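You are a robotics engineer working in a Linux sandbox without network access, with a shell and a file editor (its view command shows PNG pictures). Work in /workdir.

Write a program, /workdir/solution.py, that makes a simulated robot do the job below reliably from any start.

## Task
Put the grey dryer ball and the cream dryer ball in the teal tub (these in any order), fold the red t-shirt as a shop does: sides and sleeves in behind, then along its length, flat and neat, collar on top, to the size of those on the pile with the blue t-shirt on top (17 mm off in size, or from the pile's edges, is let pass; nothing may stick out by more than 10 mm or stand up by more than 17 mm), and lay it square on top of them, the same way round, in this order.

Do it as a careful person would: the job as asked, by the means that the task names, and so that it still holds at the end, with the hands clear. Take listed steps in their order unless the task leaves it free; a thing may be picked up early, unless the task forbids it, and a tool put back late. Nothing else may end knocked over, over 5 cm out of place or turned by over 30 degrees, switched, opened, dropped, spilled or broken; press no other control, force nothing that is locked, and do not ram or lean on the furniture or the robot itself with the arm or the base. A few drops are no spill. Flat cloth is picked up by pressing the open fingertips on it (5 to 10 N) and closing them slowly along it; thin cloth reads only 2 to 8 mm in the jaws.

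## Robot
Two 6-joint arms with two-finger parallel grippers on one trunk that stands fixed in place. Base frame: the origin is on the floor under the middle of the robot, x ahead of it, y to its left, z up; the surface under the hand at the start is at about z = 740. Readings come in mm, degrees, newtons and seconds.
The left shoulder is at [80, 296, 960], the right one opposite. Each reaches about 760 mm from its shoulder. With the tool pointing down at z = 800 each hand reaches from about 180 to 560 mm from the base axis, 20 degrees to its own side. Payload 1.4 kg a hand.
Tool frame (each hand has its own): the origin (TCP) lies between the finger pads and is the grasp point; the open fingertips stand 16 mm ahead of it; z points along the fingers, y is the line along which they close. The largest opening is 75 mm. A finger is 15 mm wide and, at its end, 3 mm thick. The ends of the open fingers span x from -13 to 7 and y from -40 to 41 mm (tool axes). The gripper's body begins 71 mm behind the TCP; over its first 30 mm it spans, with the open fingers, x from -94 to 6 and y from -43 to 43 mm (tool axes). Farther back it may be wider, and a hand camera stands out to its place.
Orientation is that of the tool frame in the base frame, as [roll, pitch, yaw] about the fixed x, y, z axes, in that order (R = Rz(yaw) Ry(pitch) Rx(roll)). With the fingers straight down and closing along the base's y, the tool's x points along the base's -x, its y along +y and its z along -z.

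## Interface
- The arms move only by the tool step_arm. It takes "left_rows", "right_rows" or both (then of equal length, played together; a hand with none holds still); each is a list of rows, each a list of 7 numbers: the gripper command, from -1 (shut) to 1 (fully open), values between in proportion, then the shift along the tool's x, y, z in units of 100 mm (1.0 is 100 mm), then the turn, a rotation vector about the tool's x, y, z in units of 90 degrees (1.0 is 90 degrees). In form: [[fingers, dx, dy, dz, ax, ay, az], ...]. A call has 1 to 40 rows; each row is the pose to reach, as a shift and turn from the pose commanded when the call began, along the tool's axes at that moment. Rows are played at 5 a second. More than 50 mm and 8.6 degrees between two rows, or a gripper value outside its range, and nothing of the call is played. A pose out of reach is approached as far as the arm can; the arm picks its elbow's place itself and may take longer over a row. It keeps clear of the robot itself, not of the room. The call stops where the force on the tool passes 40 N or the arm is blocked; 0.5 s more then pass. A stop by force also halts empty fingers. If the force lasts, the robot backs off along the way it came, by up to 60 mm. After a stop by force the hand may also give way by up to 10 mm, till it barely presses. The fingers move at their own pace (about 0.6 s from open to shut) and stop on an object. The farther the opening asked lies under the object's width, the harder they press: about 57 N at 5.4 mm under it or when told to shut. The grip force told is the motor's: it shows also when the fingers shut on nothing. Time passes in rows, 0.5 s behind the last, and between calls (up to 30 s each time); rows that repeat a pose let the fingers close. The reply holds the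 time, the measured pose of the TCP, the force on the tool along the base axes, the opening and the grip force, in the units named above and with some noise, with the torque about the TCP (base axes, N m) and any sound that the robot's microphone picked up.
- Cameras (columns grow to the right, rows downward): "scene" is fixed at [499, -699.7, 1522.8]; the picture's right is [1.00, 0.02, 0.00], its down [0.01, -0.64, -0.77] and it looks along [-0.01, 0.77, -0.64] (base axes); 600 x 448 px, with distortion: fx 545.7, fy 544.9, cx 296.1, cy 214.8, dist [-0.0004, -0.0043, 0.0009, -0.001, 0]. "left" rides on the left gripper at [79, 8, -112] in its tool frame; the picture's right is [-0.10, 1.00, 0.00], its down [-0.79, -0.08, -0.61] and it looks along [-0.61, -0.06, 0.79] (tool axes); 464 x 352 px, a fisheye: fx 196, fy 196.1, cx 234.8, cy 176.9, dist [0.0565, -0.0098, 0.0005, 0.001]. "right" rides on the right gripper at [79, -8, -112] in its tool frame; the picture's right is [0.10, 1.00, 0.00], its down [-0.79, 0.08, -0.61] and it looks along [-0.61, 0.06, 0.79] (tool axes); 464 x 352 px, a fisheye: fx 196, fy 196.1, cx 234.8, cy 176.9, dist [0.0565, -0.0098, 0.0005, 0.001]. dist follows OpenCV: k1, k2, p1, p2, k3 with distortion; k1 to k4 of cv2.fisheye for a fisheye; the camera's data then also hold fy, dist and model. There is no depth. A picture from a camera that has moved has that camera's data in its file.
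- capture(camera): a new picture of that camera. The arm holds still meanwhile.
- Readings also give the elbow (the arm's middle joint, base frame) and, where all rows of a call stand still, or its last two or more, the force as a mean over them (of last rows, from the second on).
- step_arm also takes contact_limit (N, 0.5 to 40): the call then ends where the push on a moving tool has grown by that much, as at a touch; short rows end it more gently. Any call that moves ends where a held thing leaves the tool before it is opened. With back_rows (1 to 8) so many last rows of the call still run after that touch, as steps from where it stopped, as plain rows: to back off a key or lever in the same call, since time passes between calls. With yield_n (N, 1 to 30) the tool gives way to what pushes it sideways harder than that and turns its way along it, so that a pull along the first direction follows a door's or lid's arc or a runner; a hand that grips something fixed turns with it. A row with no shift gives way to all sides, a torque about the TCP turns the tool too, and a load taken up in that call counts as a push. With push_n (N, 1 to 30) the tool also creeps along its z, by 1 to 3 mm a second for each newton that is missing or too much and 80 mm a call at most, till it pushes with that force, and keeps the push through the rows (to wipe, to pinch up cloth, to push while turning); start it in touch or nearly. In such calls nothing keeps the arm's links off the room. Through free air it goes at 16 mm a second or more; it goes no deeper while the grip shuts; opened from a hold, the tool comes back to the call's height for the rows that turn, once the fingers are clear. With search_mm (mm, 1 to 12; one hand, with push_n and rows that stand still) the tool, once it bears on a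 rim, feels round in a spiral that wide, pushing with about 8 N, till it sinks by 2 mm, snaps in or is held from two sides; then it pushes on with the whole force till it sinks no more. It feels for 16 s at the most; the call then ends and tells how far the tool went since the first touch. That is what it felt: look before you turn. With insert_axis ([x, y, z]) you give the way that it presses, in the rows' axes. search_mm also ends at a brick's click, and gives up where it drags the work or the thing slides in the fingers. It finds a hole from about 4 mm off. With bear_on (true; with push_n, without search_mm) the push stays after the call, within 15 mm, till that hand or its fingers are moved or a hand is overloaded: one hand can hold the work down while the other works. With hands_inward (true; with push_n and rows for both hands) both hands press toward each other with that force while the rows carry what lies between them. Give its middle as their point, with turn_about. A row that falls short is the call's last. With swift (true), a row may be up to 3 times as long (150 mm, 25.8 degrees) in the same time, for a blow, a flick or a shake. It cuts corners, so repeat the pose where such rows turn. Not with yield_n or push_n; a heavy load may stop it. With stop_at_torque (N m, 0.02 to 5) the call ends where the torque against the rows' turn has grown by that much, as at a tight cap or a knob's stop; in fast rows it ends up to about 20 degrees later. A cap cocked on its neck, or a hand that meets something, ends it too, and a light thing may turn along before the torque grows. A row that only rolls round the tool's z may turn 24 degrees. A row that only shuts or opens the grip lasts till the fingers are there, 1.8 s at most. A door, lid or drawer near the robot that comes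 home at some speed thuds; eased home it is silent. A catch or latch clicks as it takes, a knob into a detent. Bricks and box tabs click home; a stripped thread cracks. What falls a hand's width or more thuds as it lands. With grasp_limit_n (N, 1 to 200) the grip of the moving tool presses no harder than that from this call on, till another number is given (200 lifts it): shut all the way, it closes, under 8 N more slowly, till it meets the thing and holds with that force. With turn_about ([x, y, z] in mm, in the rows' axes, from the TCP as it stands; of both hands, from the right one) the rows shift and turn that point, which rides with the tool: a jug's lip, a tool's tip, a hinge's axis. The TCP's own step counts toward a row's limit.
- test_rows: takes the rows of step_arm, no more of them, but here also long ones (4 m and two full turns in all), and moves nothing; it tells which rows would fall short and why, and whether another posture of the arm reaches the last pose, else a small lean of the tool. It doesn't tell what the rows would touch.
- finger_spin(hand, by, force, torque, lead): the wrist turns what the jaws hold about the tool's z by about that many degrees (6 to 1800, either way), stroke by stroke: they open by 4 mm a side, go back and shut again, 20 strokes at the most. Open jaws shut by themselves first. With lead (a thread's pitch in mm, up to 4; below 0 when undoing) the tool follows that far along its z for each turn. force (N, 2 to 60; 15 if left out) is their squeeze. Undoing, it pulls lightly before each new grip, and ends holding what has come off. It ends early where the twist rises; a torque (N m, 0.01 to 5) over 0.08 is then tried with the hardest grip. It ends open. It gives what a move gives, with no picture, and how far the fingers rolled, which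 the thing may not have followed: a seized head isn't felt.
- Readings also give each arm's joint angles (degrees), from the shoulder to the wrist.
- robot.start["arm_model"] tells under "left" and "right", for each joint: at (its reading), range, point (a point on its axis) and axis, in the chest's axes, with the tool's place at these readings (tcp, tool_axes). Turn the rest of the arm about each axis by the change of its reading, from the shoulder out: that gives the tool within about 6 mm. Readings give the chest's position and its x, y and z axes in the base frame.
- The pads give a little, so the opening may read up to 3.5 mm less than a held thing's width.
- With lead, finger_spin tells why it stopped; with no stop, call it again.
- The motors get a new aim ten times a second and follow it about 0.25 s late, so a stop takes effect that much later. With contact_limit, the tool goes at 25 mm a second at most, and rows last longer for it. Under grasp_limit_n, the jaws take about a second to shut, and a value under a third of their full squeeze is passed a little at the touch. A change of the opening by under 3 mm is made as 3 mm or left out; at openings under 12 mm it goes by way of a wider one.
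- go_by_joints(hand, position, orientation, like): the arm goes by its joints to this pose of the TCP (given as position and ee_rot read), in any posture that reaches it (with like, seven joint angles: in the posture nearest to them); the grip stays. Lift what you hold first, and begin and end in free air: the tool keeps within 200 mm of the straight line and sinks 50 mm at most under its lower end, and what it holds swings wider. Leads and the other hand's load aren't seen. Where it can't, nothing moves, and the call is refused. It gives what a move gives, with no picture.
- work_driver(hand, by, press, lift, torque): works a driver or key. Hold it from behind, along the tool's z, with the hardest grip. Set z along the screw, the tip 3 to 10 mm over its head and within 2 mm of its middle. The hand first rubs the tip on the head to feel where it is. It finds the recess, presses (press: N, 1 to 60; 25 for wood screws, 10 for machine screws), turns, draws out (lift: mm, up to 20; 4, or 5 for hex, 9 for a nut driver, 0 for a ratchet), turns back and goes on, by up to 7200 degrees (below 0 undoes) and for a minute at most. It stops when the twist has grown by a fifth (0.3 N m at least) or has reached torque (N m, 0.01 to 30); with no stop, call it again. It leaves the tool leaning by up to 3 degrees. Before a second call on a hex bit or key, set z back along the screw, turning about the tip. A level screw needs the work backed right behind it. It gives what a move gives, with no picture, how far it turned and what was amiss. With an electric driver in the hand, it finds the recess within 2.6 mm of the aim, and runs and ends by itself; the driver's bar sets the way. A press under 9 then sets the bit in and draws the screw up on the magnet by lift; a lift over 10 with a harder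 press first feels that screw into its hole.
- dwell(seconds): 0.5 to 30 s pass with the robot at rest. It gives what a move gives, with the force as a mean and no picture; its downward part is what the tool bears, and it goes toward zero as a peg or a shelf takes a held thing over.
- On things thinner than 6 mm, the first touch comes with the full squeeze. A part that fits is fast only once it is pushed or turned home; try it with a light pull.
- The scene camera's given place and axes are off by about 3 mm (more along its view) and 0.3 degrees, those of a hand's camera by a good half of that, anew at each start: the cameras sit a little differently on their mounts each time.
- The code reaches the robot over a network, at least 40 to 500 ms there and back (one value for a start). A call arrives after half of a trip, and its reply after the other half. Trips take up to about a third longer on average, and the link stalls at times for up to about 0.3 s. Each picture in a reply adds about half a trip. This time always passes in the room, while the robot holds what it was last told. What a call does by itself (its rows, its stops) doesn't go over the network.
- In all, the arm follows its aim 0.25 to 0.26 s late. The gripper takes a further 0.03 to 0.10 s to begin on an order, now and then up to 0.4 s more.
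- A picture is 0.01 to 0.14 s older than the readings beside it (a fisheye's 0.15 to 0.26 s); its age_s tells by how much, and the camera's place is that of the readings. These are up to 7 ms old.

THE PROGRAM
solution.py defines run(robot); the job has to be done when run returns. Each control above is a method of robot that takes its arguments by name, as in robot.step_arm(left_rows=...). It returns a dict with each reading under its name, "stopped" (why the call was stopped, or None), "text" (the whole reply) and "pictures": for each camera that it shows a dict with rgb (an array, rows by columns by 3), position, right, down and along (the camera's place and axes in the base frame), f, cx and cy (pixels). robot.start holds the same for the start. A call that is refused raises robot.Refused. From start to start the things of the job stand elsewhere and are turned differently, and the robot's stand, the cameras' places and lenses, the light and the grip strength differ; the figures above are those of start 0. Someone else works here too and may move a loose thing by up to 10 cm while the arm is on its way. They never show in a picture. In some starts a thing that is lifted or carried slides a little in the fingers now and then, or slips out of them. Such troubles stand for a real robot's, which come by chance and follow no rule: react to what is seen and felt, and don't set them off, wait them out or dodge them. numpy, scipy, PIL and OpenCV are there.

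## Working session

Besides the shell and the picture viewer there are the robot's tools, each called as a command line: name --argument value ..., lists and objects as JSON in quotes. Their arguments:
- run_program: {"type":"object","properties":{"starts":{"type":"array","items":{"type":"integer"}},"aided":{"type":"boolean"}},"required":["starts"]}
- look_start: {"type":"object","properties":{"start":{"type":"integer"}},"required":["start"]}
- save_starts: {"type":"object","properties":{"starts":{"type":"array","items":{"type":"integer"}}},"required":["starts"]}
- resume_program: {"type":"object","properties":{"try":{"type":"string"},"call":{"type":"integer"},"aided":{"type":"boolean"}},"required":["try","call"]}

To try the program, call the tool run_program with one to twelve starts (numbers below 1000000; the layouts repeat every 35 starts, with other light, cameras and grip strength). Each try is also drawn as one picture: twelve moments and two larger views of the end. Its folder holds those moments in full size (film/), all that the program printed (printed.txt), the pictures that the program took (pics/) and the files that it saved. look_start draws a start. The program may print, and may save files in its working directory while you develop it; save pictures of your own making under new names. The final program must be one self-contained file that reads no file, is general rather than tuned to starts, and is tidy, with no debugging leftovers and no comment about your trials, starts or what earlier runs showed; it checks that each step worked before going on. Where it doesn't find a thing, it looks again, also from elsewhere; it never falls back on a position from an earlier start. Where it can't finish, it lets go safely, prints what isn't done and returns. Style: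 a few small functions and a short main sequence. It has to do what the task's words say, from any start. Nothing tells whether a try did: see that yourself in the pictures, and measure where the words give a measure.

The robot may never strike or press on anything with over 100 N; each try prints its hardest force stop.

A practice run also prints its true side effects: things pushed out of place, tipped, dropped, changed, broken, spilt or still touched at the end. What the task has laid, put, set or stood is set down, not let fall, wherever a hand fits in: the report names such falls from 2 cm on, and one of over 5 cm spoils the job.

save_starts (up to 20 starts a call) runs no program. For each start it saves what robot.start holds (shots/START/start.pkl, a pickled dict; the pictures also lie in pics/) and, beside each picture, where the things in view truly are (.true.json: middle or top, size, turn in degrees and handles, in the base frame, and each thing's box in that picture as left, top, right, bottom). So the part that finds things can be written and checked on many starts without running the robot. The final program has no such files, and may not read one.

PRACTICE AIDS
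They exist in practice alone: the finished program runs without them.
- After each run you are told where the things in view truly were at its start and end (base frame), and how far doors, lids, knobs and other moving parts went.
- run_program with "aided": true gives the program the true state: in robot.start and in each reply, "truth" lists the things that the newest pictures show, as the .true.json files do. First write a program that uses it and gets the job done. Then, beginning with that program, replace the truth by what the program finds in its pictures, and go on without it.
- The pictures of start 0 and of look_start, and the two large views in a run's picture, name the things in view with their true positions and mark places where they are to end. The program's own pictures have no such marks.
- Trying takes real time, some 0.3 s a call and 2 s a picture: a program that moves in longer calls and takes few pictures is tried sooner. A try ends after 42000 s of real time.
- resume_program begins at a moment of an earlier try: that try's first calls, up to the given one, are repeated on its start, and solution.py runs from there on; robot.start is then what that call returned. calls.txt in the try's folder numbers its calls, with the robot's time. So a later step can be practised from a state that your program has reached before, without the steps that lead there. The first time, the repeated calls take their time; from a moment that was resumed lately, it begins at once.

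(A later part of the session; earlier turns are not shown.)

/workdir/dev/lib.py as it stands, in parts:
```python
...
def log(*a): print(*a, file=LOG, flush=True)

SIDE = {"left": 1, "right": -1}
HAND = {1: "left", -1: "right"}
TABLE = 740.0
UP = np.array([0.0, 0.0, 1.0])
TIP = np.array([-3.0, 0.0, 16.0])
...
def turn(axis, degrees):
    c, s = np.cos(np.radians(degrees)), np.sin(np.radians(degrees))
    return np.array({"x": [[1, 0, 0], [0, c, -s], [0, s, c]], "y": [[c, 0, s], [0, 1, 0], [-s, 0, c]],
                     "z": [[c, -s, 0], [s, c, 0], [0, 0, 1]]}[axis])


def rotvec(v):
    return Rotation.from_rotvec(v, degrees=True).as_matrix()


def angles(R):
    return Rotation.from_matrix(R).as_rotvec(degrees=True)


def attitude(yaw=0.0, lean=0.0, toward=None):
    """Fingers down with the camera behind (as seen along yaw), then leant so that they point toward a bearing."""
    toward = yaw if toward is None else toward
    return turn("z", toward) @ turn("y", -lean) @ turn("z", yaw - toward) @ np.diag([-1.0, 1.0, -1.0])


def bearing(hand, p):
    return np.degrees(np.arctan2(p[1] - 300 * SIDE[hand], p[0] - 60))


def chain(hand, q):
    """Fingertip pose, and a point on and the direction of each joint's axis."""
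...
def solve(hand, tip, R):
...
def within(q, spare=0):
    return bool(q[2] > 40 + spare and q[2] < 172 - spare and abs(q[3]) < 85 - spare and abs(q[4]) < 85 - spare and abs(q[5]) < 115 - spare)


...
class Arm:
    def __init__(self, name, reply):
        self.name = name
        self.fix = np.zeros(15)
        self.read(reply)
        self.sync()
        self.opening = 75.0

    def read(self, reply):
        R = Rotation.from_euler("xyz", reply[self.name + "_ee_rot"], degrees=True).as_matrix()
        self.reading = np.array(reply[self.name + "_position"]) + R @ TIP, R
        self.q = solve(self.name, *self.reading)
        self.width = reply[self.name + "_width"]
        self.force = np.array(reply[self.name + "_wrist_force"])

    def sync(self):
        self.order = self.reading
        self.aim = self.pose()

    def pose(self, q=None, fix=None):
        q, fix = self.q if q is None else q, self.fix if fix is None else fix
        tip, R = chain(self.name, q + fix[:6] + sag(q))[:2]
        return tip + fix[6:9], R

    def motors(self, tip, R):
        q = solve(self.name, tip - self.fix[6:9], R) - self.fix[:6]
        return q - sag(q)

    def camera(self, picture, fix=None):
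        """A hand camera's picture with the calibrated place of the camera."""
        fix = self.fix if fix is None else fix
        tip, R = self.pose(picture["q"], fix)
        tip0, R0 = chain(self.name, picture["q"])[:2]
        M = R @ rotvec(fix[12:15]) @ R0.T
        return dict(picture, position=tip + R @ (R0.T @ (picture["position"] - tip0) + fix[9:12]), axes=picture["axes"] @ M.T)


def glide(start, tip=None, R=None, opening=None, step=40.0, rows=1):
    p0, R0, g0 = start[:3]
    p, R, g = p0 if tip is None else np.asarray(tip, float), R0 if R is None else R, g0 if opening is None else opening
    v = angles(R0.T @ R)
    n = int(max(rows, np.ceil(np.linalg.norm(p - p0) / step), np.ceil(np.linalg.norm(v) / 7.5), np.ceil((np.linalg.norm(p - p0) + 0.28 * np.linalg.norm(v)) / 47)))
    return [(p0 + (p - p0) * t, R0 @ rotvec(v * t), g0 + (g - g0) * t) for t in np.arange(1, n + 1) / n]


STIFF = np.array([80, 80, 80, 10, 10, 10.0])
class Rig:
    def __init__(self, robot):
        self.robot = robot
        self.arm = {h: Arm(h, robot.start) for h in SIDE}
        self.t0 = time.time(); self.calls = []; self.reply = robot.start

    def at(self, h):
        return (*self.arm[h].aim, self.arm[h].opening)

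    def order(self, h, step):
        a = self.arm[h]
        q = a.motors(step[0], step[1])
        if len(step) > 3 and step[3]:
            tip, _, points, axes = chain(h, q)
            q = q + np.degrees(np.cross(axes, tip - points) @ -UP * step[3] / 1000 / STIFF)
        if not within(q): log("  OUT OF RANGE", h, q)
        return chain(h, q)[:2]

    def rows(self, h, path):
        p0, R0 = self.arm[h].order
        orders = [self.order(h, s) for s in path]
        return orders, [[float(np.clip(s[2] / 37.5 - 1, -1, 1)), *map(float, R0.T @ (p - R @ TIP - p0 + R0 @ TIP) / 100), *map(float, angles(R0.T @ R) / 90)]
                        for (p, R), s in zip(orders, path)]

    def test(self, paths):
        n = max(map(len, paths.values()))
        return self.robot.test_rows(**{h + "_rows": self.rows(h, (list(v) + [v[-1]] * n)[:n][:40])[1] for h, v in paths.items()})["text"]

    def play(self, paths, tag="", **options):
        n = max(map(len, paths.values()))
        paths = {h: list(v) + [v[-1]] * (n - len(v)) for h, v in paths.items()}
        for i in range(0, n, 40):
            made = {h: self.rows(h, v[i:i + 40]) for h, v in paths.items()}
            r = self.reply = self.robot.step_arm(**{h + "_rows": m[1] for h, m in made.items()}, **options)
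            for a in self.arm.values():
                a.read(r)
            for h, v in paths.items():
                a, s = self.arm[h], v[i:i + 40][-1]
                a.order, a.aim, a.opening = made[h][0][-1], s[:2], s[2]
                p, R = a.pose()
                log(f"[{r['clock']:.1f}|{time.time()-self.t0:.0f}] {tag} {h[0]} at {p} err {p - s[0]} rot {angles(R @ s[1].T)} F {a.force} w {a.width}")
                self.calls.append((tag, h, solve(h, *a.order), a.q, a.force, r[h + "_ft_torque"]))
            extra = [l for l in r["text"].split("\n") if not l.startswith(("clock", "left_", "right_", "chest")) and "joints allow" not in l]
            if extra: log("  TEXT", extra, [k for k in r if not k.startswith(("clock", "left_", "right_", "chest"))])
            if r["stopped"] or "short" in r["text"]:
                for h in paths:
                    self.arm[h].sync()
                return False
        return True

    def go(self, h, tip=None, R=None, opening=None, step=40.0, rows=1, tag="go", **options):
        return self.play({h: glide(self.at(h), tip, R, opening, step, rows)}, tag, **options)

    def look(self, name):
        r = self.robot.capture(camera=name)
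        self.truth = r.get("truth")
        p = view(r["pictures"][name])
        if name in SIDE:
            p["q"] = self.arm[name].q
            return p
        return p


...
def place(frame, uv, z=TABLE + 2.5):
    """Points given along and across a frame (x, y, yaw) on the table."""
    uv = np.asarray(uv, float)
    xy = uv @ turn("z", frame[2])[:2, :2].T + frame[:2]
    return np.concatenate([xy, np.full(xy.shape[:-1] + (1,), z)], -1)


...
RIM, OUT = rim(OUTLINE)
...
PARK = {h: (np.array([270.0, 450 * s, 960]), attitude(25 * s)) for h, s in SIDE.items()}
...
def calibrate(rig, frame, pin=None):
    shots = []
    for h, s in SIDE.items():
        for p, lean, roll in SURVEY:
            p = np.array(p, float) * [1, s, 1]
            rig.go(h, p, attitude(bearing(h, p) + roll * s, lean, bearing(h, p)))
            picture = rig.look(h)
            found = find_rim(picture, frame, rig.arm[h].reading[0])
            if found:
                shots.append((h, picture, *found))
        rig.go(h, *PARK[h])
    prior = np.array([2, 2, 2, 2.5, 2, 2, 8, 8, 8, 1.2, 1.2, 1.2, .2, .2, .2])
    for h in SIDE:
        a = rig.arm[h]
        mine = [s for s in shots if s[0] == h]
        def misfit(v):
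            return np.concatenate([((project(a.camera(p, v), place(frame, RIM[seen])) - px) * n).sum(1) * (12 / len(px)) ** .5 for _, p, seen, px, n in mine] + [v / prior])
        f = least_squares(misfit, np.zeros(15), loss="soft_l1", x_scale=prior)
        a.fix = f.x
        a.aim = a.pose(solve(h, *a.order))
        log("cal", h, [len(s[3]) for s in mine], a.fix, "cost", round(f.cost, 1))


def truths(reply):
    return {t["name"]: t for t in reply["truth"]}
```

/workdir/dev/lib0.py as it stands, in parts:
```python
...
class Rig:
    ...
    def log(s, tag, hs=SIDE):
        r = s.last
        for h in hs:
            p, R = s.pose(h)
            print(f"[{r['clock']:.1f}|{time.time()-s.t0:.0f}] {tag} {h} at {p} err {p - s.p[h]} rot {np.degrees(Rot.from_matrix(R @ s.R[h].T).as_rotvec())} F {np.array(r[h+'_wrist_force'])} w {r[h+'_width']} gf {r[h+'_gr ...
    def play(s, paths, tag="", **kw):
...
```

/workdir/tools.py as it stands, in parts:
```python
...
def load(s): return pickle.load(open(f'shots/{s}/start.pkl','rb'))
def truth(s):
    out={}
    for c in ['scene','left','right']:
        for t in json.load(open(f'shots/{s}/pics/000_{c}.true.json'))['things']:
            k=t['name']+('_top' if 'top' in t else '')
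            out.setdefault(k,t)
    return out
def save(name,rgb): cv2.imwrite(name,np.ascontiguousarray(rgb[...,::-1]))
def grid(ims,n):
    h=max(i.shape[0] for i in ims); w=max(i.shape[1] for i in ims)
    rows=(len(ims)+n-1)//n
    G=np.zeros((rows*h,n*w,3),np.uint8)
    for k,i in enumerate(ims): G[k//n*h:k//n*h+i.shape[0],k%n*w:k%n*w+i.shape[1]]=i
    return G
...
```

View /workdir/v/a.png

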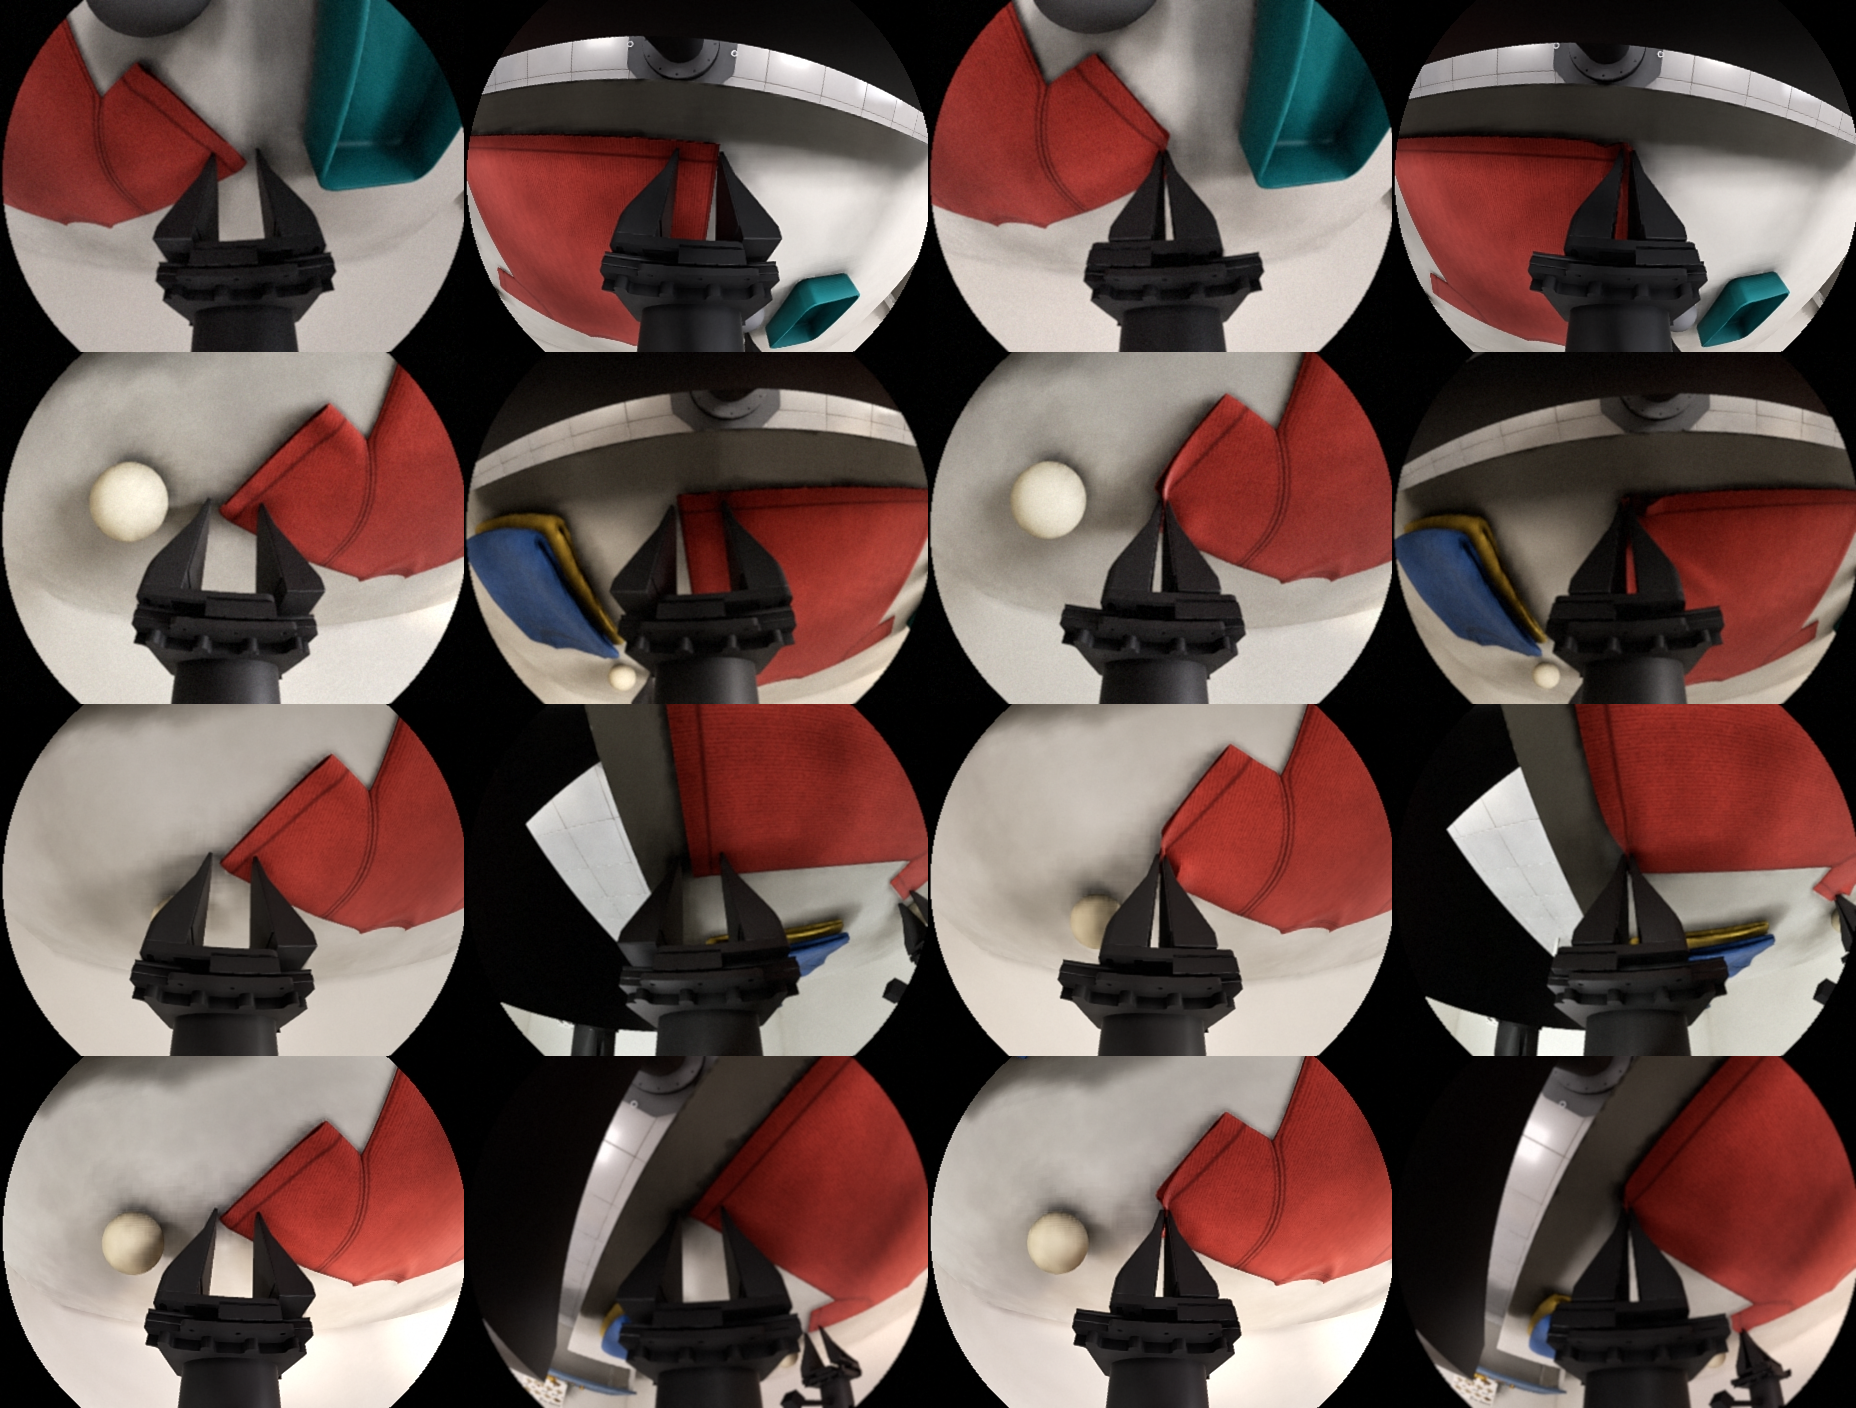

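View /workdir/runs/006_start25/film.png

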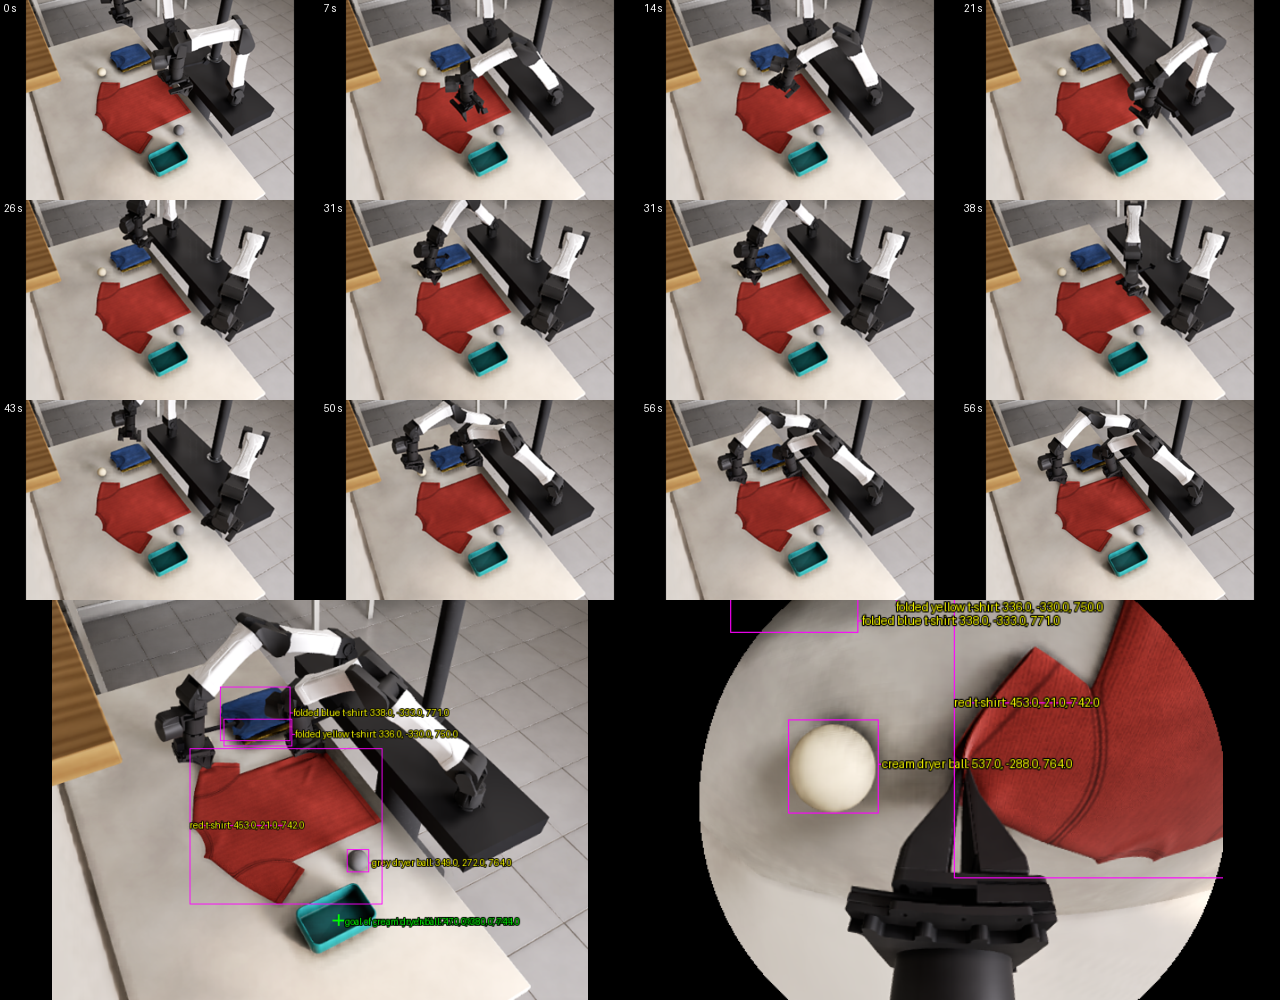

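```bash
cd /workdir && mkdir -p tmp && cat > tmp/clear.py <<'E'
import os; os.chdir('/workdir/tmp')
exec(open('../dev/lib.py').read())
def pts(h,tip,R):
    q=solve(h,tip,R); t,R,P,A=chain(h,q)
    cam=t-R@TIP+R@[79,0,-112]
    body=t-R@TIP+R@[-44,0,-90]
    segs={'upper':(P[1],P[2]),'fore':(P[2],P[3]),'wrist':(P[3],P[4]),'hand':(P[4],body),'fing':(body,t),'cam':(body,cam)}
    return q,{k:np.linspace(a,b,30) for k,(a,b) in segs.items()}
def clear(l,r):
    ql,a=pts('left',*l); qr,b=pts('right',*r)
    d=sorted((round(np.linalg.norm(a[i][:,None]-b[j][None],axis=2).min()),i,j) for i in a for j in b)
    return d[:3]
if __name__=='__main__':
    RF=attitude(0,10,0)
    print('6 hover',clear((np.array([233.4,-112.8,837.7]),attitude(-47,0)),(np.array([567,-228.9,837.2]),RF)))
    print('6 hover aim',clear((np.array([231,-131,831]),attitude(-50,0)),(np.array([567,-228.9,837.2]),RF)))
    print('6 grip',clear((np.array([231,-131,741]),attitude(-50,0)),(np.array([567,-228.9,741]),RF)))
    print('25 hover',clear((np.array([240,-122,834]),attitude(0,-12)),(np.array([562,-219,837.2]),RF)))
    print('25 grip',clear((np.array([240,-122,741]),attitude(0,-12)),(np.array([562,-219,741]),RF)))
    print('9 hover',clear((np.array([235,-122,834]),attitude(-90,10)),(np.array([562,-219,827.2]),RF)))
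    print('9 grip',clear((np.array([235,-122,741]),attitude(-90,10)),(np.array([562,-219,741]),RF)))
    for y in (-90,-60,-30,0,30,60):
        print(y,'mid',clear((np.array([240,-64,800]),attitude(0,-12)),(np.array([562,y,850]),attitude(0,30,20))))
E
python3 tmp/clear.py; grep -n "" runs/006_start6/calls.txt | sed -n 36,42p | cut -c1-200
```

```text
6 hover [(128, 'wrist', 'upper'), (132, 'fore', 'upper'), (133, 'hand', 'upper')]
6 hover aim [(109, 'wrist', 'upper'), (113, 'fore', 'upper'), (116, 'hand', 'upper')]
6 grip [(117, 'fore', 'upper'), (117, 'wrist', 'upper'), (136, 'fore', 'fore')]
25 hover [(128, 'fore', 'fore'), (128, 'wrist', 'fore'), (132, 'fore', 'upper')]
25 grip [(148, 'fore', 'fore'), (148, 'wrist', 'fore'), (154, 'fore', 'upper')]
9 hover [(143, 'hand', 'upper'), (143, 'wrist', 'upper'), (155, 'fore', 'upper')]
9 grip [(155, 'fore', 'upper'), (155, 'wrist', 'upper'), (173, 'hand', 'upper')]
-90 mid [(127, 'hand', 'cam'), (129, 'wrist', 'cam'), (138, 'cam', 'cam')]
-60 mid [(120, 'hand', 'cam'), (122, 'fore', 'fore'), (122, 'wrist', 'cam')]
-30 mid [(105, 'fore', 'fore'), (105, 'wrist', 'fore'), (120, 'hand', 'cam')]
0 mid [(86, 'fore', 'fore'), (86, 'wrist', 'fore'), (127, 'hand', 'cam')]
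30 mid [(64, 'fore', 'fore'), (64, 'wrist', 'fore'), (112, 'fore', 'upper')]
60 mid [(31, 'fore', 'fore'), (31, 'wrist', 'fore'), (79, 'wrist', 'upper')]
36:36 59.9 s step_arm
37:37 61.3 s step_arm
38:38 63.0 s step_arm
39:39 63.4 s capture
40:40 63.9 s capture
41:41 66.0 s step_arm
42:42 66.4 s capture
```

View /workdir/runs/006_start6/film/10_68s.png

```text
The path /workdir/runs/006_start6/film/10_68s.png does not exist. Please provide a valid path.
```

```bash
cd /workdir && ls runs/006_start6/film; python3 -c "
from tools import *
import glob
f=sorted(glob.glob('runs/006_start6/film/*.png'))
ims=[cv2.resize(cv2.imread(x)[...,::-1],None,fx=1.5,fy=1.5,interpolation=cv2.INTER_CUBIC) for x in (f[9],f[10])]
save('v/a.png',grid(ims,2))
"
```

```text
00_0s.png
01_7s.png
02_13s.png
03_19s.png
04_25s.png
05_31s.png
06_43s.png
07_48s.png
08_55s.png
09_61s.png
10_66s.png
11_68s.png
```

View /workdir/v/a.png

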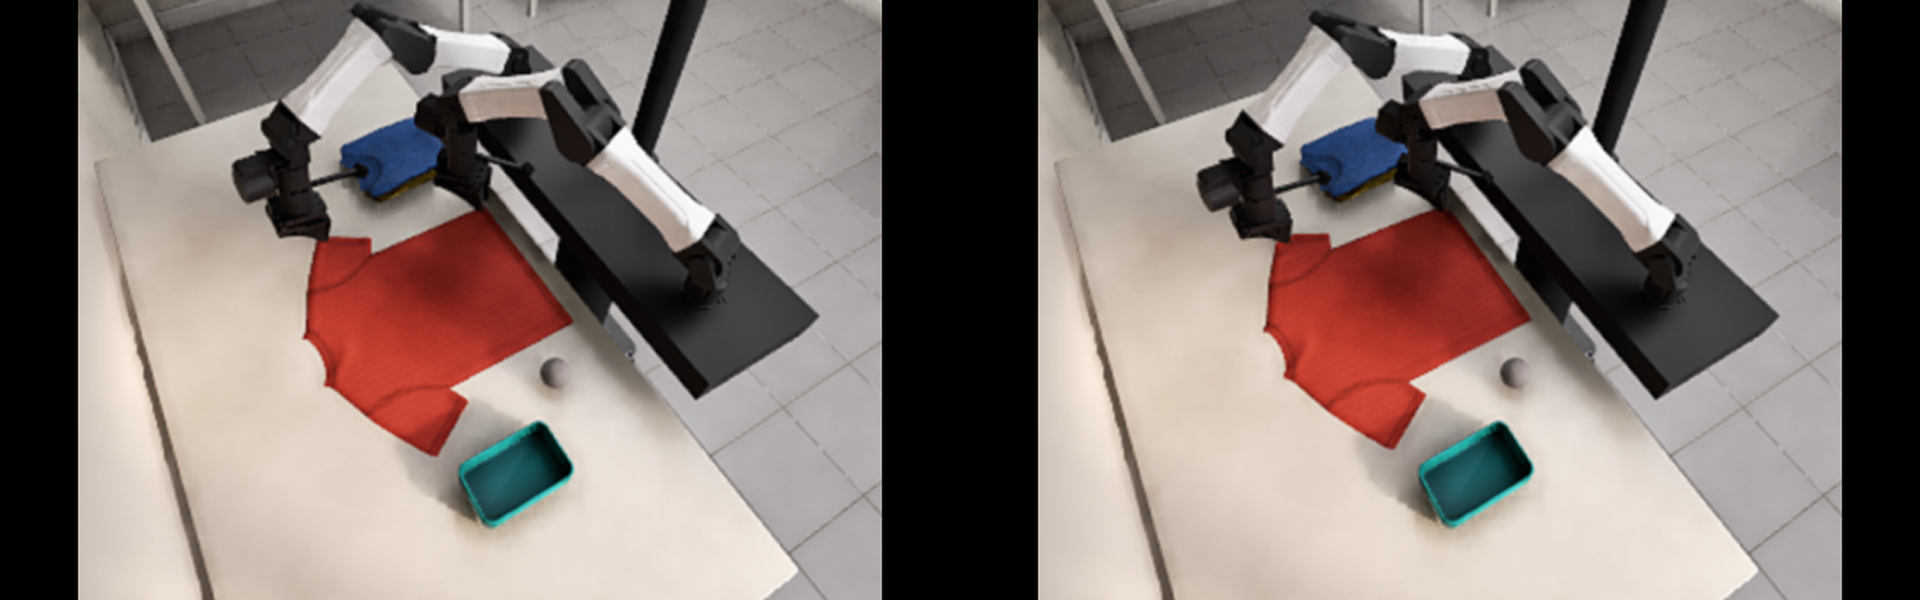

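```bash
cd /workdir && cat > tmp/plan1.py <<'E'
exec(open('/workdir/tmp/clear.py').read().split("if __name__")[0])
def fold_path(frame,s,leanN=-10,roll=35,early=True):
    far,near=HAND[s],HAND[-s]
    out=turn('z',frame[2])@[0,s,0]
    F0=place(frame,[337,s*238],741); N0=place(frame,[13,s*145],741)
    aF,aN=238-94,145-94
    def att(p):
        for lean in range(0,60,2):
            R=attitude(frame[2],lean,frame[2]+(bearing(far,p)-frame[2])*.5)
            if within(solve(far,p,R),5): return R,lean
        return R,99
    res=[]
    for t in np.linspace(0,1,21):
        y=aF*(1-2*t); yn=np.clip(y,-aN,aN)
        F=F0+out*(y-aF)+UP*(8+.9*(aF-abs(y))); N=N0+out*(yn-aN)+UP*(8+.9*(aN-abs(yn)))
        k=np.clip(t/.3,0,1) if early else np.clip((t-.3)/.4,0,1)
        RN=turn('z',frame[2])@turn('x',s*roll*k)@attitude(0,leanN)
        RF,lean=att(F)
        P={far:(F,RF),near:(N,RN)}
        res.append((clear(P['left'],P['right'])[0][0],lean,within(solve(near,N,RN))))
    return res
for x0 in (200,225):
  for c,yaw in ((30,0),(70,0),(100,0),(70,-10),(100,-10),(100,-20),(130,-20)):
    r=fold_path(np.array([x0,c,yaw]),-1)
    print(x0,c,yaw,[a for a,b,_ in r][::2],'lean',r[0][1],max(b for a,b,_ in r),all(c for a,b,c in r))
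E
python3 tmp/plan1.py
```

```text
200 30 0 [150, 187, 186, 188, 179, 174, 175, 167, 146, 132, 131] lean 4 30 True
200 70 0 [168, 185, 181, 185, 174, 169, 167, 160, 140, 127, 128] lean 6 38 True
200 100 0 [179, 182, 178, 180, 172, 164, 165, 156, 136, 125, 128] lean 8 42 True
200 70 -10 [192, 197, 200, 206, 194, 185, 182, 175, 154, 138, 134] lean 0 28 True
200 100 -10 [198, 197, 200, 200, 191, 183, 180, 171, 149, 134, 130] lean 0 34 True
200 100 -20 [198, 197, 200, 209, 205, 197, 192, 181, 163, 147, 140] lean 0 22 True
200 130 -20 [198, 197, 200, 208, 203, 192, 185, 175, 158, 143, 135] lean 0 28 True
225 30 0 [144, 178, 177, 181, 173, 168, 166, 158, 138, 128, 128] lean 8 36 True
225 70 0 [160, 177, 175, 176, 168, 163, 161, 155, 135, 124, 127] lean 10 42 True
225 100 0 [170, 175, 173, 173, 166, 159, 157, 151, 132, 122, 129] lean 12 48 True
225 70 -10 [185, 197, 194, 196, 184, 179, 177, 169, 146, 131, 130] lean 0 34 True
225 100 -10 [197, 194, 191, 193, 182, 174, 172, 165, 142, 128, 128] lean 0 38 True
225 100 -20 [198, 197, 200, 208, 198, 188, 183, 174, 158, 142, 134] lean 0 28 True
225 130 -20 [198, 197, 200, 206, 193, 184, 178, 171, 154, 138, 132] lean 0 32 True
```

```bash
cd /workdir && python3 - <<'E'
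s=open('dev/lib.py').read()
a=s.index("STIFF = "); b=s.index("    def go(self")
new='''STIFF = np.array([80, 80, 80, 10, 10, 10.0])
LAG = np.array([0.1, 0.5, 0.33, 0.3, 0.0, 0.3])


def between(a, b, t):
    return a[0] + (b[0] - a[0]) * t, a[1] @ rotvec(angles(a[1].T @ b[1]) * t)


class Rig:
    def __init__(self, robot):
        self.robot = robot
        self.arm = {h: Arm(h, robot.start) for h in SIDE}
        self.t0 = time.time(); self.calls = []; self.reply = robot.start

    def at(self, h):
        return (*self.arm[h].aim, self.arm[h].opening)

    def orders(self, h, path):
        """What to tell the motors so that the fingertips follow a path and press as it asks."""
        a, made = self.arm[h], []
        last = a.motors(*a.aim)
        for step in path:
            q = a.motors(step[0], step[1])
            a.slack, last = np.clip(a.slack + (q - last) / 0.3, -1, 1), q
            if not within(q, -4): log("  OUT OF RANGE", h, step[0], q)
            if len(step) > 3:
                tip, _, points, axes = chain(h, q)
                q = q + np.degrees(np.cross(axes, tip - points) @ (-UP * step[3] if np.isscalar(step[3]) else step[3]) / 1000 / STIFF)
            made.append((*chain(h, q + LAG * a.slack)[:2], step[2]))
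        return made

    def rows(self, h, orders):
        p0, R0 = self.arm[h].order[:2]
        return [[float(np.clip(g / 37.5 - 1, -1, 1)), *map(float, R0.T @ (p - R @ TIP - p0 + R0 @ TIP) / 100), *map(float, angles(R0.T @ R) / 90)]
                for p, R, g in orders]

    def play(self, paths, tag="", **options):
        n = max(map(len, paths.values()))
        raw = {h: [(*self.arm[h].order[:2], self.arm[h].opening)] + self.orders(h, list(v) + [v[-1]] * (n - len(v))) for h, v in paths.items()}
        orders = {h: [] for h in paths}
        for i in range(n):
            parts = int(max(max(np.linalg.norm(v[i + 1][0] - v[i + 1][1] @ TIP - v[i][0] + v[i][1] @ TIP) / 49.5,
                                np.linalg.norm(angles(v[i][1].T @ v[i + 1][1])) / 8.3) for v in raw.values())) + 1
            for h, v in raw.items():
                orders[h] += [(*between(v[i], v[i + 1], (k + 1) / parts), v[i + 1][2]) for k in range(parts)]
        for i in range(0, len(orders[h]), 40):
            r = self.reply = self.robot.step_arm(**{h + "_rows": self.rows(h, v[i:i + 40]) for h, v in orders.items()}, **options)
            for a in self.arm.values():
                a.read(r)
            for h, v in orders.items():
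                self.arm[h].order, self.arm[h].opening = v[i:i + 40][-1][:2], v[i:i + 40][-1][2]
            extra = [l[:200] for l in r["text"].split("\\n") if not l.startswith(("clock", "left_", "right_", "chest", "stops so")) and "joints allow" not in l]
            if extra: log("  TEXT", tag, extra)
            if r["stopped"] or "short" in r["text"]:
                for h in paths:
                    self.arm[h].sync()
                return False
        for h, v in paths.items():
            a = self.arm[h]
            a.aim = v[-1][:2]
            p, R = a.pose()
            log(f"[{r['clock']:.1f}|{time.time()-self.t0:.0f}] {tag} {h[0]} at {p} err {p - a.aim[0]} rot {angles(R @ a.aim[1].T)} F {a.force} w {a.width}")
            self.calls.append((tag, h, solve(h, *a.order), a.q, a.slack))
        return True

'''
s=s[:a]+new+s[b:]
s=s.replace("        self.fix = np.zeros(15)\n","        self.fix = np.zeros(15)\n        self.slack = np.zeros(6)\n")
s=s.replace("        a.aim = a.pose(solve(h, *a.order))","        a.aim = a.pose(solve(h, *a.order) - LAG * a.slack)")
s=s.replace("""for _, p, seen, px, n in mine] + [v / prior])""","""for _, p, seen, px, n in mine]
                                  + [(np.r_[v[:6], a.pose(home, v)[0] - chain(h, home)[0], v[9:]]) / prior])""")
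s=s.replace("        mine = [s for s","        home = solve(h, [300, 300 * SIDE[h], 940], attitude())\n        mine = [s for s")
s=s.replace("prior = np.array([2, 2, 2, 2.5, 2, 2, 8, 8, 8,","prior = np.array([1, 1, 1, 3, 2.5, 2.5, 6, 6, 6,")
s=s.replace("""log("cal", h, [len(s[3]) for s in mine], a.fix,""","""log("cal", h, [len(s[3]) for s in mine], a.fix, "home", a.pose(home)[0] - chain(h, home)[0],""")
open('dev/lib.py','w').write(s)
E
cat > dev/fold.py <<'E'
def ident(robot):
    c = tuple(int(v) for v in truths(robot.start)['grey dryer ball']['centre'][:2])
    return {(372,187):26,(349,272):25,(416,258):9,(321,271):6,(432,159):22,(452,217):33,(357,220):2,(341,223):24,(311,214):23,(307,191):16,(293,182):28,(291,190):10,(372,171):27,(345,143):30,(296,147):17,(367,169):21,(384,302):7,(381,307):34}.get(c)

def setup(robot):
    rig = Rig(robot)
    c = np.array(truths(robot.start)['red t-shirt']['own_corners'])
    frame = np.array([*c[:2].mean(0)[:2], 0])
    rig.play({h: glide(rig.at(h), *PARK[h]) for h in SIDE})
    calibrate(rig, frame)
    log('FIX', {h: a.fix.round(3).tolist() for h, a in rig.arm.items()})
    pickle.dump(rig.calls, open('calls.pkl', 'wb'))
    return rig, frame

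def report(rig, tag):
    rig.look('scene')
    t = {t['name']: t for t in rig.truth}.get('red t-shirt', {})
    log('TRUTH', tag, {k: v for k, v in t.items() if k not in ('name', 'corners')})
    return t

def fit_frame(uv, xy):
    uv, xy = np.array(uv, float), np.array(xy, float)[:, :2]
    a, b = (uv - uv.mean(0)) @ [1, 1j], (xy - xy.mean(0)) @ [1, 1j]
    yaw = np.degrees(np.angle((b * a.conj()).sum()))
    return np.array([*(xy.mean(0) - turn('z', yaw)[:2, :2] @ uv.mean(0)), yaw])

def reaching(h, p, yaw, toward=None, spare=6, most=48):
    """The most upright attitude with which a hand reaches a point."""
    for lean in range(0, most + 1, 2):
        R = attitude(yaw, lean, toward)
        if within(solve(h, p, R), spare):
            break
    return R

def hover(rig, poses, opening, height=45):
    paths = {}
    for h, (p, R) in poses.items():
        over = p + (height + 45) * UP
        Ro = R if within(solve(h, over, R)) else reaching(h, over, np.degrees(np.arctan2(-R[0, 1], R[1, 1])), bearing(h, over), 2)
        paths[h] = glide(rig.at(h), over, Ro, opening)
        paths[h] += glide(paths[h][-1], p + height * UP, R)
    n = max(map(len, paths.values()))
    rig.play(paths, 'hover')

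def pinch(rig, grips, opening, force, rows=4):
    """grips: hand -> (middle of the open fingertips, R, shift while closing)"""
    rig.play({h: glide(rig.at(h), p + 12 * UP, R, step=35) for h, (p, R, d) in grips.items()}, 'down')
    paths = {}
    for h, (p, R, d) in grips.items():
        paths[h] = [(p + 4 * UP, R, opening), (p, R, opening, force / 2), (p, R, opening, force)]
        paths[h] += [(p + d * t, R, opening * (1 - t), -force * UP + 1.5 * d / (np.linalg.norm(d) + 1e-9)) for t in np.arange(1, rows + 1) / rows]
        paths[h] += paths[h][-1:] * 2
    rig.play(paths, 'close')
    for h in grips: rig.look(h)

def let_go(step, away, opening=22):
    p, R, _ = step
    return [(p, R, opening)] * 2 + glide((p, R, opening), p + away * 20 + 10 * UP, step=12) + glide((p + away * 20 + 10 * UP, R, opening), p + away * 50 + 60 * UP, step=30)

def side_fold(rig, frame, s, opening=30, force=4, lean=-10, roll=35, half=94, arc=0.9, step=20, margin=6):
    far, near = HAND[s], HAND[-s]
    Z = turn('z', frame[2])
    out = Z @ [0, s, 0]
    pF = place(frame, [337, s * (260 + margin - opening / 2)], TABLE + 1)
    pN = place(frame, [13, s * (166.5 + margin - opening / 2)], TABLE + 1)
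    RF, RN = reaching(far, pF + 45 * UP, frame[2]), attitude(frame[2], lean)
    hover(rig, {far: (pF, RF), near: (pN, RN)}, opening)
    pinch(rig, {far: (pF, RF, -out * opening / 2), near: (pN, RN, -out * opening / 2)}, opening, force)
    F0, N0 = (np.array([*rig.arm[h].pose()[0][:2], TABLE + 1]) for h in (far, near))
    aF, aN = 260 + margin - opening - half, 166.5 + margin - opening - half
    n = int(2 * aF * 1.35 / step)
    height = lambda y, a: 8 + arc * (a - np.hypot(y, 12) + 12 * abs(y) / a)
    F1 = F0 - out * 2 * aF
    RF1 = reaching(far, F1 + 60 * UP, frame[2], frame[2] + (bearing(far, F1) - frame[2]) / 2, 2)
    paths = {far: [], near: []}
    for t in np.arange(1, n + 1) / n:
        y = aF * (1 - 2 * t)
        paths[far].append((F0 + out * (y - aF) + UP * (height(y, aF) + 8 * t), between((0, RF), (0, RF1), min(1, 1.7 * t))[1], 0))
        if y > -aN - 2 * aF / n:
            y = np.clip(y, -aN, aN)
            paths[near].append((N0 + out * (y - aN) + UP * (height(y, aN) + 6), Z @ turn('x', s * roll * min(1, t / .3)) @ attitude(0, lean), 0))
    k = len(paths[near])
    paths[near] += let_go(paths[near][-1], -out)
    paths[near] += glide(paths[near][-1], paths[near][-1][0] - out * 100 + [30, 0, 40], step=30)
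    paths[far] += let_go(paths[far][-1], -out)[:-1]
    for i, j in ((0, n // 2), (n // 2, k), (k, n), (n, 99)):
        rig.play({h: v[i:j] or v[-1:] for h, v in paths.items()}, 'fold'); rig.look('scene')
    rig.go(far, rig.at(far)[0] + out * 120 + [-60, 0, 70])

def overview(rig, centre, tag, h='right'):
    rig.play({h: glide(rig.at(h), *PARK[h], 75) for h in SIDE}, 'park')
    t = report(rig, tag)
    p = np.array([centre[0] - 20, centre[1] + SIDE[h] * 10, 930])
    p[:2] -= max(0, np.hypot(p[0] - 60, p[1] - 300 * SIDE[h]) - 470) * turn('z', bearing(h, p))[:2, 0]
    rig.go(h, p, attitude(-SIDE[h] * 90, 25, -SIDE[h] * 90))
    pic = rig.arm[h].camera(rig.look(h))
    pickle.dump(pic, open(f'top_{tag}.pkl', 'wb'))
    rig.go(h, *PARK[h])
    return t

def slide(rig, frame, goal, points, force=3, opening=75, step=22):
    poses = {}
    for h, uv in points.items():
        p, q = place(frame, uv, TABLE + 1), place(goal, uv, TABLE + 1)
        yaw = (bearing(h, p) + bearing(h, q)) / 2
        poses[h] = p, reaching(h, max(p, q, key=lambda v: np.hypot(v[0] - 60, v[1] - 300 * SIDE[h])) + 45 * UP, yaw)
    hover(rig, poses, opening)
    n = int(max(np.linalg.norm(place(goal, uv) - place(frame, uv)) for uv in points.values()) / step) + 2
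    paths = {}
    for h, (p, R) in poses.items():
        d = place(goal, points[h]) - place(frame, points[h])
        push = -force * UP + 1.5 * d / np.linalg.norm(d)
        paths[h] = glide(rig.at(h), p + 10 * UP, step=35) + [(p, R, opening, force / 2), (p, R, opening, force)]
        paths[h] += [(place(frame + (goal - frame) * t, points[h], TABLE + 1), turn('z', (goal - frame)[2] * t) @ R, opening, push) for t in np.arange(1, n + 1) / n]
        p, R = paths[h][-1][:2]
        paths[h] += [(p, R, opening, force), (p + 10 * UP, R, opening), (p + 45 * UP, R, opening)]
    rig.play(paths, 'slide')

def arc_fold(rig, grips, ends, lift, step=20):
    """grips/ends: hand -> (point, R); lift: corner points (fraction of the way, height)."""
    paths = {}
    line = np.array([(0, 6), *lift, (1, 22)], float)
    span = max(np.linalg.norm(ends[h][0] - grips[h][0]) for h in grips)
    way = np.r_[0, np.cumsum(np.hypot(np.diff(line[:, 0]) * span, np.diff(line[:, 1])))]
    at = np.linspace(0, way[-1], int(way[-1] / step) + 2)[1:]
    for h in grips:
        paths[h] = [(grips[h][0] + (ends[h][0] - grips[h][0]) * np.interp(a, way, line[:, 0]) + UP * np.interp(a, way, line[:, 1]), between(grips[h], ends[h], a / way[-1])[1], 0) for a in at]
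    n = len(at)
    for i, j in ((0, n // 3), (n // 3, n // 2), (n // 2, 3 * n // 4), (3 * n // 4, n)):
        rig.play({h: v[i:j] for h, v in paths.items()}, 'arc'); rig.look('scene')
    away = (ends[h][0] - grips[h][0]) / span
    rig.play({h: let_go(rig.at(h), away * .5) for h in grips}, 'release')
E
cat > dev/e5.py <<'E'
def run(robot):
    k = ident(robot)
    rig, frame = setup(robot)
    s = 1 if frame[1] < 0 else -1
    opt = {22: dict(), 21: dict(opening=24, force=4, margin=7), 27: dict(arc=1.0, force=6), 30: dict(arc=.75), 7: dict(), 34: dict(opening=24, force=6, margin=7, arc=1.0)}[k]
    side_fold(rig, frame, s, **opt)
    t = overview(rig, place(frame, [225, 0]), 'a', HAND[-s])
    def half_frame(t):
        c = t['own_corners']
        return fit_frame([(0, -s * 166.5), (347, -s * 252.5), (435, 0)], [c[0 if s > 0 else 1], c[3 if s > 0 else 2], t['neck']])
    frame = half_frame(t); log('frame', frame)
    slide(rig, frame, np.array([224, s * 70, 0]), {HAND[s]: (300, s * 50), HAND[-s]: (130, -s * 110)})
    frame = half_frame(overview(rig, (450, s * 70), 'b', HAND[s])); log('frame', frame)
    side_fold(rig, frame, -s, **opt)
    overview(rig, place(frame, [225, 0]), 'c', HAND[s])
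E
cat dev/lib.py dev/fold.py dev/e5.py > solution.py
cat > dev/fake.py <<'E'
"""Kinematic stand-in for the robot, to catch coding errors and reach problems."""
import sys, os, pickle, numpy as np
sys.path.insert(0, '/workdir')
import tools
from scipy.spatial.transform import Rotation as Ro
class Refused(Exception): pass
class Fake:
    Refused = Refused
    def __init__(s, k):
        s.start = tools.load(k); s.start['truth'] = list(tools.truth(k).values()); s.t = 0
        s.p = {h: np.array(s.start[h + '_position'], float) for h in ('left', 'right')}
        s.R = {h: Ro.from_euler('xyz', s.start[h + '_ee_rot'], degrees=True).as_matrix() for h in s.p}
        s.w = {h: 75 for h in s.p}; s.trace = []
    def reply(s):
        r = dict(clock=s.t, stopped=None, text='clock')
        for h in s.p:
            r.update({h + '_position': s.p[h].tolist(), h + '_ee_rot': Ro.from_matrix(s.R[h]).as_euler('xyz', degrees=True).tolist(), h + '_width': max(3, s.w[h]), h + '_wrist_force': [0, 0, 0], h + '_ft_torque': [0, 0, 0], h + '_grasp_force': 0})
        return r
    def step_arm(s, **k):
        p0, R0 = dict(s.p), dict(s.R)
        rows = {h: k[h + '_rows'] for h in s.p if h + '_rows' in k}
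        n = {len(v) for v in rows.values()}; assert len(n) == 1; n = n.pop(); assert 1 <= n <= 40
        for i in range(n):
            for h, v in rows.items():
                p, R = p0[h] + R0[h] @ v[i][1:4] * 100, R0[h] @ Ro.from_rotvec(np.array(v[i][4:]) * 90, degrees=True).as_matrix()
                assert np.linalg.norm(p - s.p[h]) <= 50 and np.degrees(Ro.from_matrix(R.T @ s.R[h]).magnitude()) <= 8.6, 'row too long'
                s.p[h], s.R[h], s.w[h] = p, R, (v[i][0] + 1) * 37.5
            s.t += .2; s.trace.append((s.t, dict(s.p), dict(s.R)))
        s.t += .7
        return s.reply()
    def test_rows(s, **k): return dict(text='every row is in reach')
    def capture(s, camera): return dict(pictures=s.start['pictures'], truth=s.start['truth'])
def check(G, f):
    worst = []
    for t, p, R in f.trace:
        S = {}
        for h in p:
            tip = p[h] + R[h] @ G['TIP']; q = G['solve'](h, tip, R[h]); _, _, P, _ = G['chain'](h, q)
            body = p[h] + R[h] @ [-44, 0, -90]; cam = p[h] + R[h] @ [79, 0, -112]
            S[h] = np.vstack([np.linspace(a, b, 12) for a, b in ((P[1], P[2]), (P[2], P[3]), (P[3], P[4]), (P[4], body), (body, tip), (body, cam))])
        D = np.linalg.norm(S['left'][:, None] - S['right'][None], axis=2); i, j = np.unravel_index(D.argmin(), D.shape)
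        names = 'upper fore wrist hand finger cam'.split()
        if D.min() < 140: worst.append((round(t, 1), int(D.min()), names[i // 12], names[j // 12]))
    print('close:', worst[::3])
def main(k, patch=None):
    os.chdir('/workdir/tmp'); G = {}
    exec(open('/workdir/solution.py').read(), G)
    G['calibrate'] = lambda rig, frame: None
    if patch: patch(G)
    f = Fake(k); G['run'](f); check(G, f); print('time', f.t)
    print(''.join([l for l in open('log.txt') if 'OUT' in l][:25]))
if __name__ == '__main__': main(int(sys.argv[1]))
E
python3 - <<'E'
import sys; sys.path.insert(0,'/workdir/dev'); import fake, numpy as np
for k in (22,7):
    def patch(G):
        fr=iter([np.array([224,-70. if k==22 else 80,0]),np.array([224,70. if k==22 else -70,0])])
        G['fit_frame']=lambda a,b: next(fr)
    fake.main(k,patch)
E
```

```text
Traceback (most recent call last):
  File "<stdin>", line 6, in <module>
  File "/workdir/dev/fake.py", line 50, in main
    f = Fake(k); G['run'](f); check(G, f); print('time', f.t)
  File "/workdir/dev/fake.py", line 10, in __init__
    s.start = tools.load(k); s.start['truth'] = list(tools.truth(k).values()); s.t = 0
              ~~~~~~~~~~^^^
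  File "/workdir/tools.py", line 2, in load
    def load(s): return pickle.load(open(f'shots/{s}/start.pkl','rb'))
                                    ~~~~^^^^^^^^^^^^^^^^^^^^^^^^^^^^^
FileNotFoundError: [Errno 2] No such file or directory: 'shots/22/start.pkl'
```

```bash
cd /workdir && sed -i "s#f'shots/#f'/workdir/shots/#g" tools.py && python3 - <<'E'
import sys; sys.path.insert(0,'/workdir/dev'); import fake, numpy as np
for k in (22,7):
    def patch(G):
        fr=iter([np.array([224,-70. if k==22 else 80,0]),np.array([224,70. if k==22 else -70,0])])
        G['fit_frame']=lambda a,b: next(fr)
    fake.main(k,patch)
E
```

```text
Traceback (most recent call last):
  File "<stdin>", line 6, in <module>
  File "/workdir/dev/fake.py", line 50, in main
    f = Fake(k); G['run'](f); check(G, f); print('time', f.t)
                 ~~~~~~~~^^^
  File "<string>", line 455, in run
  File "<string>", line 404, in overview
numpy._core._exceptions._UFuncOutputCastingError: Cannot cast ufunc 'subtract' output from dtype('float64') to dtype('int64') with casting rule 'same_kind'
```

```bash
cd /workdir && sed -i "s/centre\[1\] + SIDE\[h\] \* 10, 930\])/centre[1] + SIDE[h] * 10, 930.])/" dev/fold.py && cat dev/lib.py dev/fold.py dev/e5.py > solution.py && cat > tmp/t.py <<'E'
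import sys; sys.path.insert(0,'/workdir/dev'); import fake, numpy as np
for k in (22,7):
    def patch(G):
        fr=iter([np.array([224,-70. if k==22 else 80,0]),np.array([224,70. if k==22 else -70,0])])
        G['fit_frame']=lambda a,b: next(fr)
    fake.main(k,patch)
E
python3 tmp/t.py
```

```text
close: [(14.0, 132, 'cam', 'hand'), (14.6, 120, 'cam', 'hand'), (60.4, 125, 'hand', 'cam'), (61.0, 131, 'hand', 'cam')]
time 76.40000000000045
  OUT OF RANGE left [ 549.7 -161.7  802.3] [-45.6  83.3  13.8  43.3  16.5 -39.7]
  OUT OF RANGE right [549.2 146.2 777.3] [ 44.3  78.4  28.2  35.4 -15.   39.2]
  OUT OF RANGE right [549.2 161.2 802.3] [ 45.3  82.8  13.8  45.6 -15.6  40. ]

close: [(13.4, 133, 'hand', 'cam'), (14.0, 120, 'hand', 'cam'), (59.8, 125, 'cam', 'hand'), (60.4, 131, 'cam', 'hand')]
time 75.80000000000044
  OUT OF RANGE right [549.8 155.5 777.3] [ 45.1  78.4  29.4  32.4 -16.   39.3]
  OUT OF RANGE right [549.8 170.5 802.3] [ 46.1  83.3  13.8  43.2 -16.6  40.2]
  OUT OF RANGE left [ 549.2 -146.2  777.3] [-44.3  78.4  28.2  35.4  15.  -39.2]
  OUT OF RANGE left [ 549.2 -161.2  802.3] [-45.3  82.8  13.8  45.6  15.6 -40. ]
```

```bash
cd /workdir && python3 - <<'E'
s=open('dev/fold.py').read()
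s=s.replace("paths[far] += let_go(paths[far][-1], -out)[:-1]","paths[far] += let_go(paths[far][-1], -out * .8)[:4]\n    paths[far] += glide(paths[far][-1], paths[far][-1][0] + out * 10 + 25 * UP, step=25)")
open('dev/fold.py','w').write(s)
E
cat dev/lib.py dev/fold.py dev/e5.py > solution.py; python3 tmp/t.py
```

```text
close: [(14.0, 132, 'cam', 'hand'), (14.6, 120, 'cam', 'hand'), (60.4, 125, 'hand', 'cam'), (61.0, 131, 'hand', 'cam')]
time 76.40000000000045
  OUT OF RANGE right [549.2 142.2 777.3] [ 44.   76.3  32.6  33.1 -14.8  38.9]
  OUT OF RANGE right [549.2 137.2 789.8] [ 43.6  73.4  35.6  32.9 -14.6  38.6]

close: [(13.4, 133, 'hand', 'cam'), (14.0, 120, 'hand', 'cam'), (60.0, 125, 'cam', 'hand'), (60.6, 131, 'cam', 'hand')]
time 76.00000000000044
  OUT OF RANGE right [549.8 151.5 777.3] [ 44.8  76.3  33.6  30.2 -15.8  39.1]
  OUT OF RANGE left [ 549.2 -142.2  777.3] [-44.   76.3  32.6  33.1  14.8 -38.9]
  OUT OF RANGE left [ 549.2 -137.2  789.8] [-43.6  73.4  35.6  32.9  14.6 -38.6]
```

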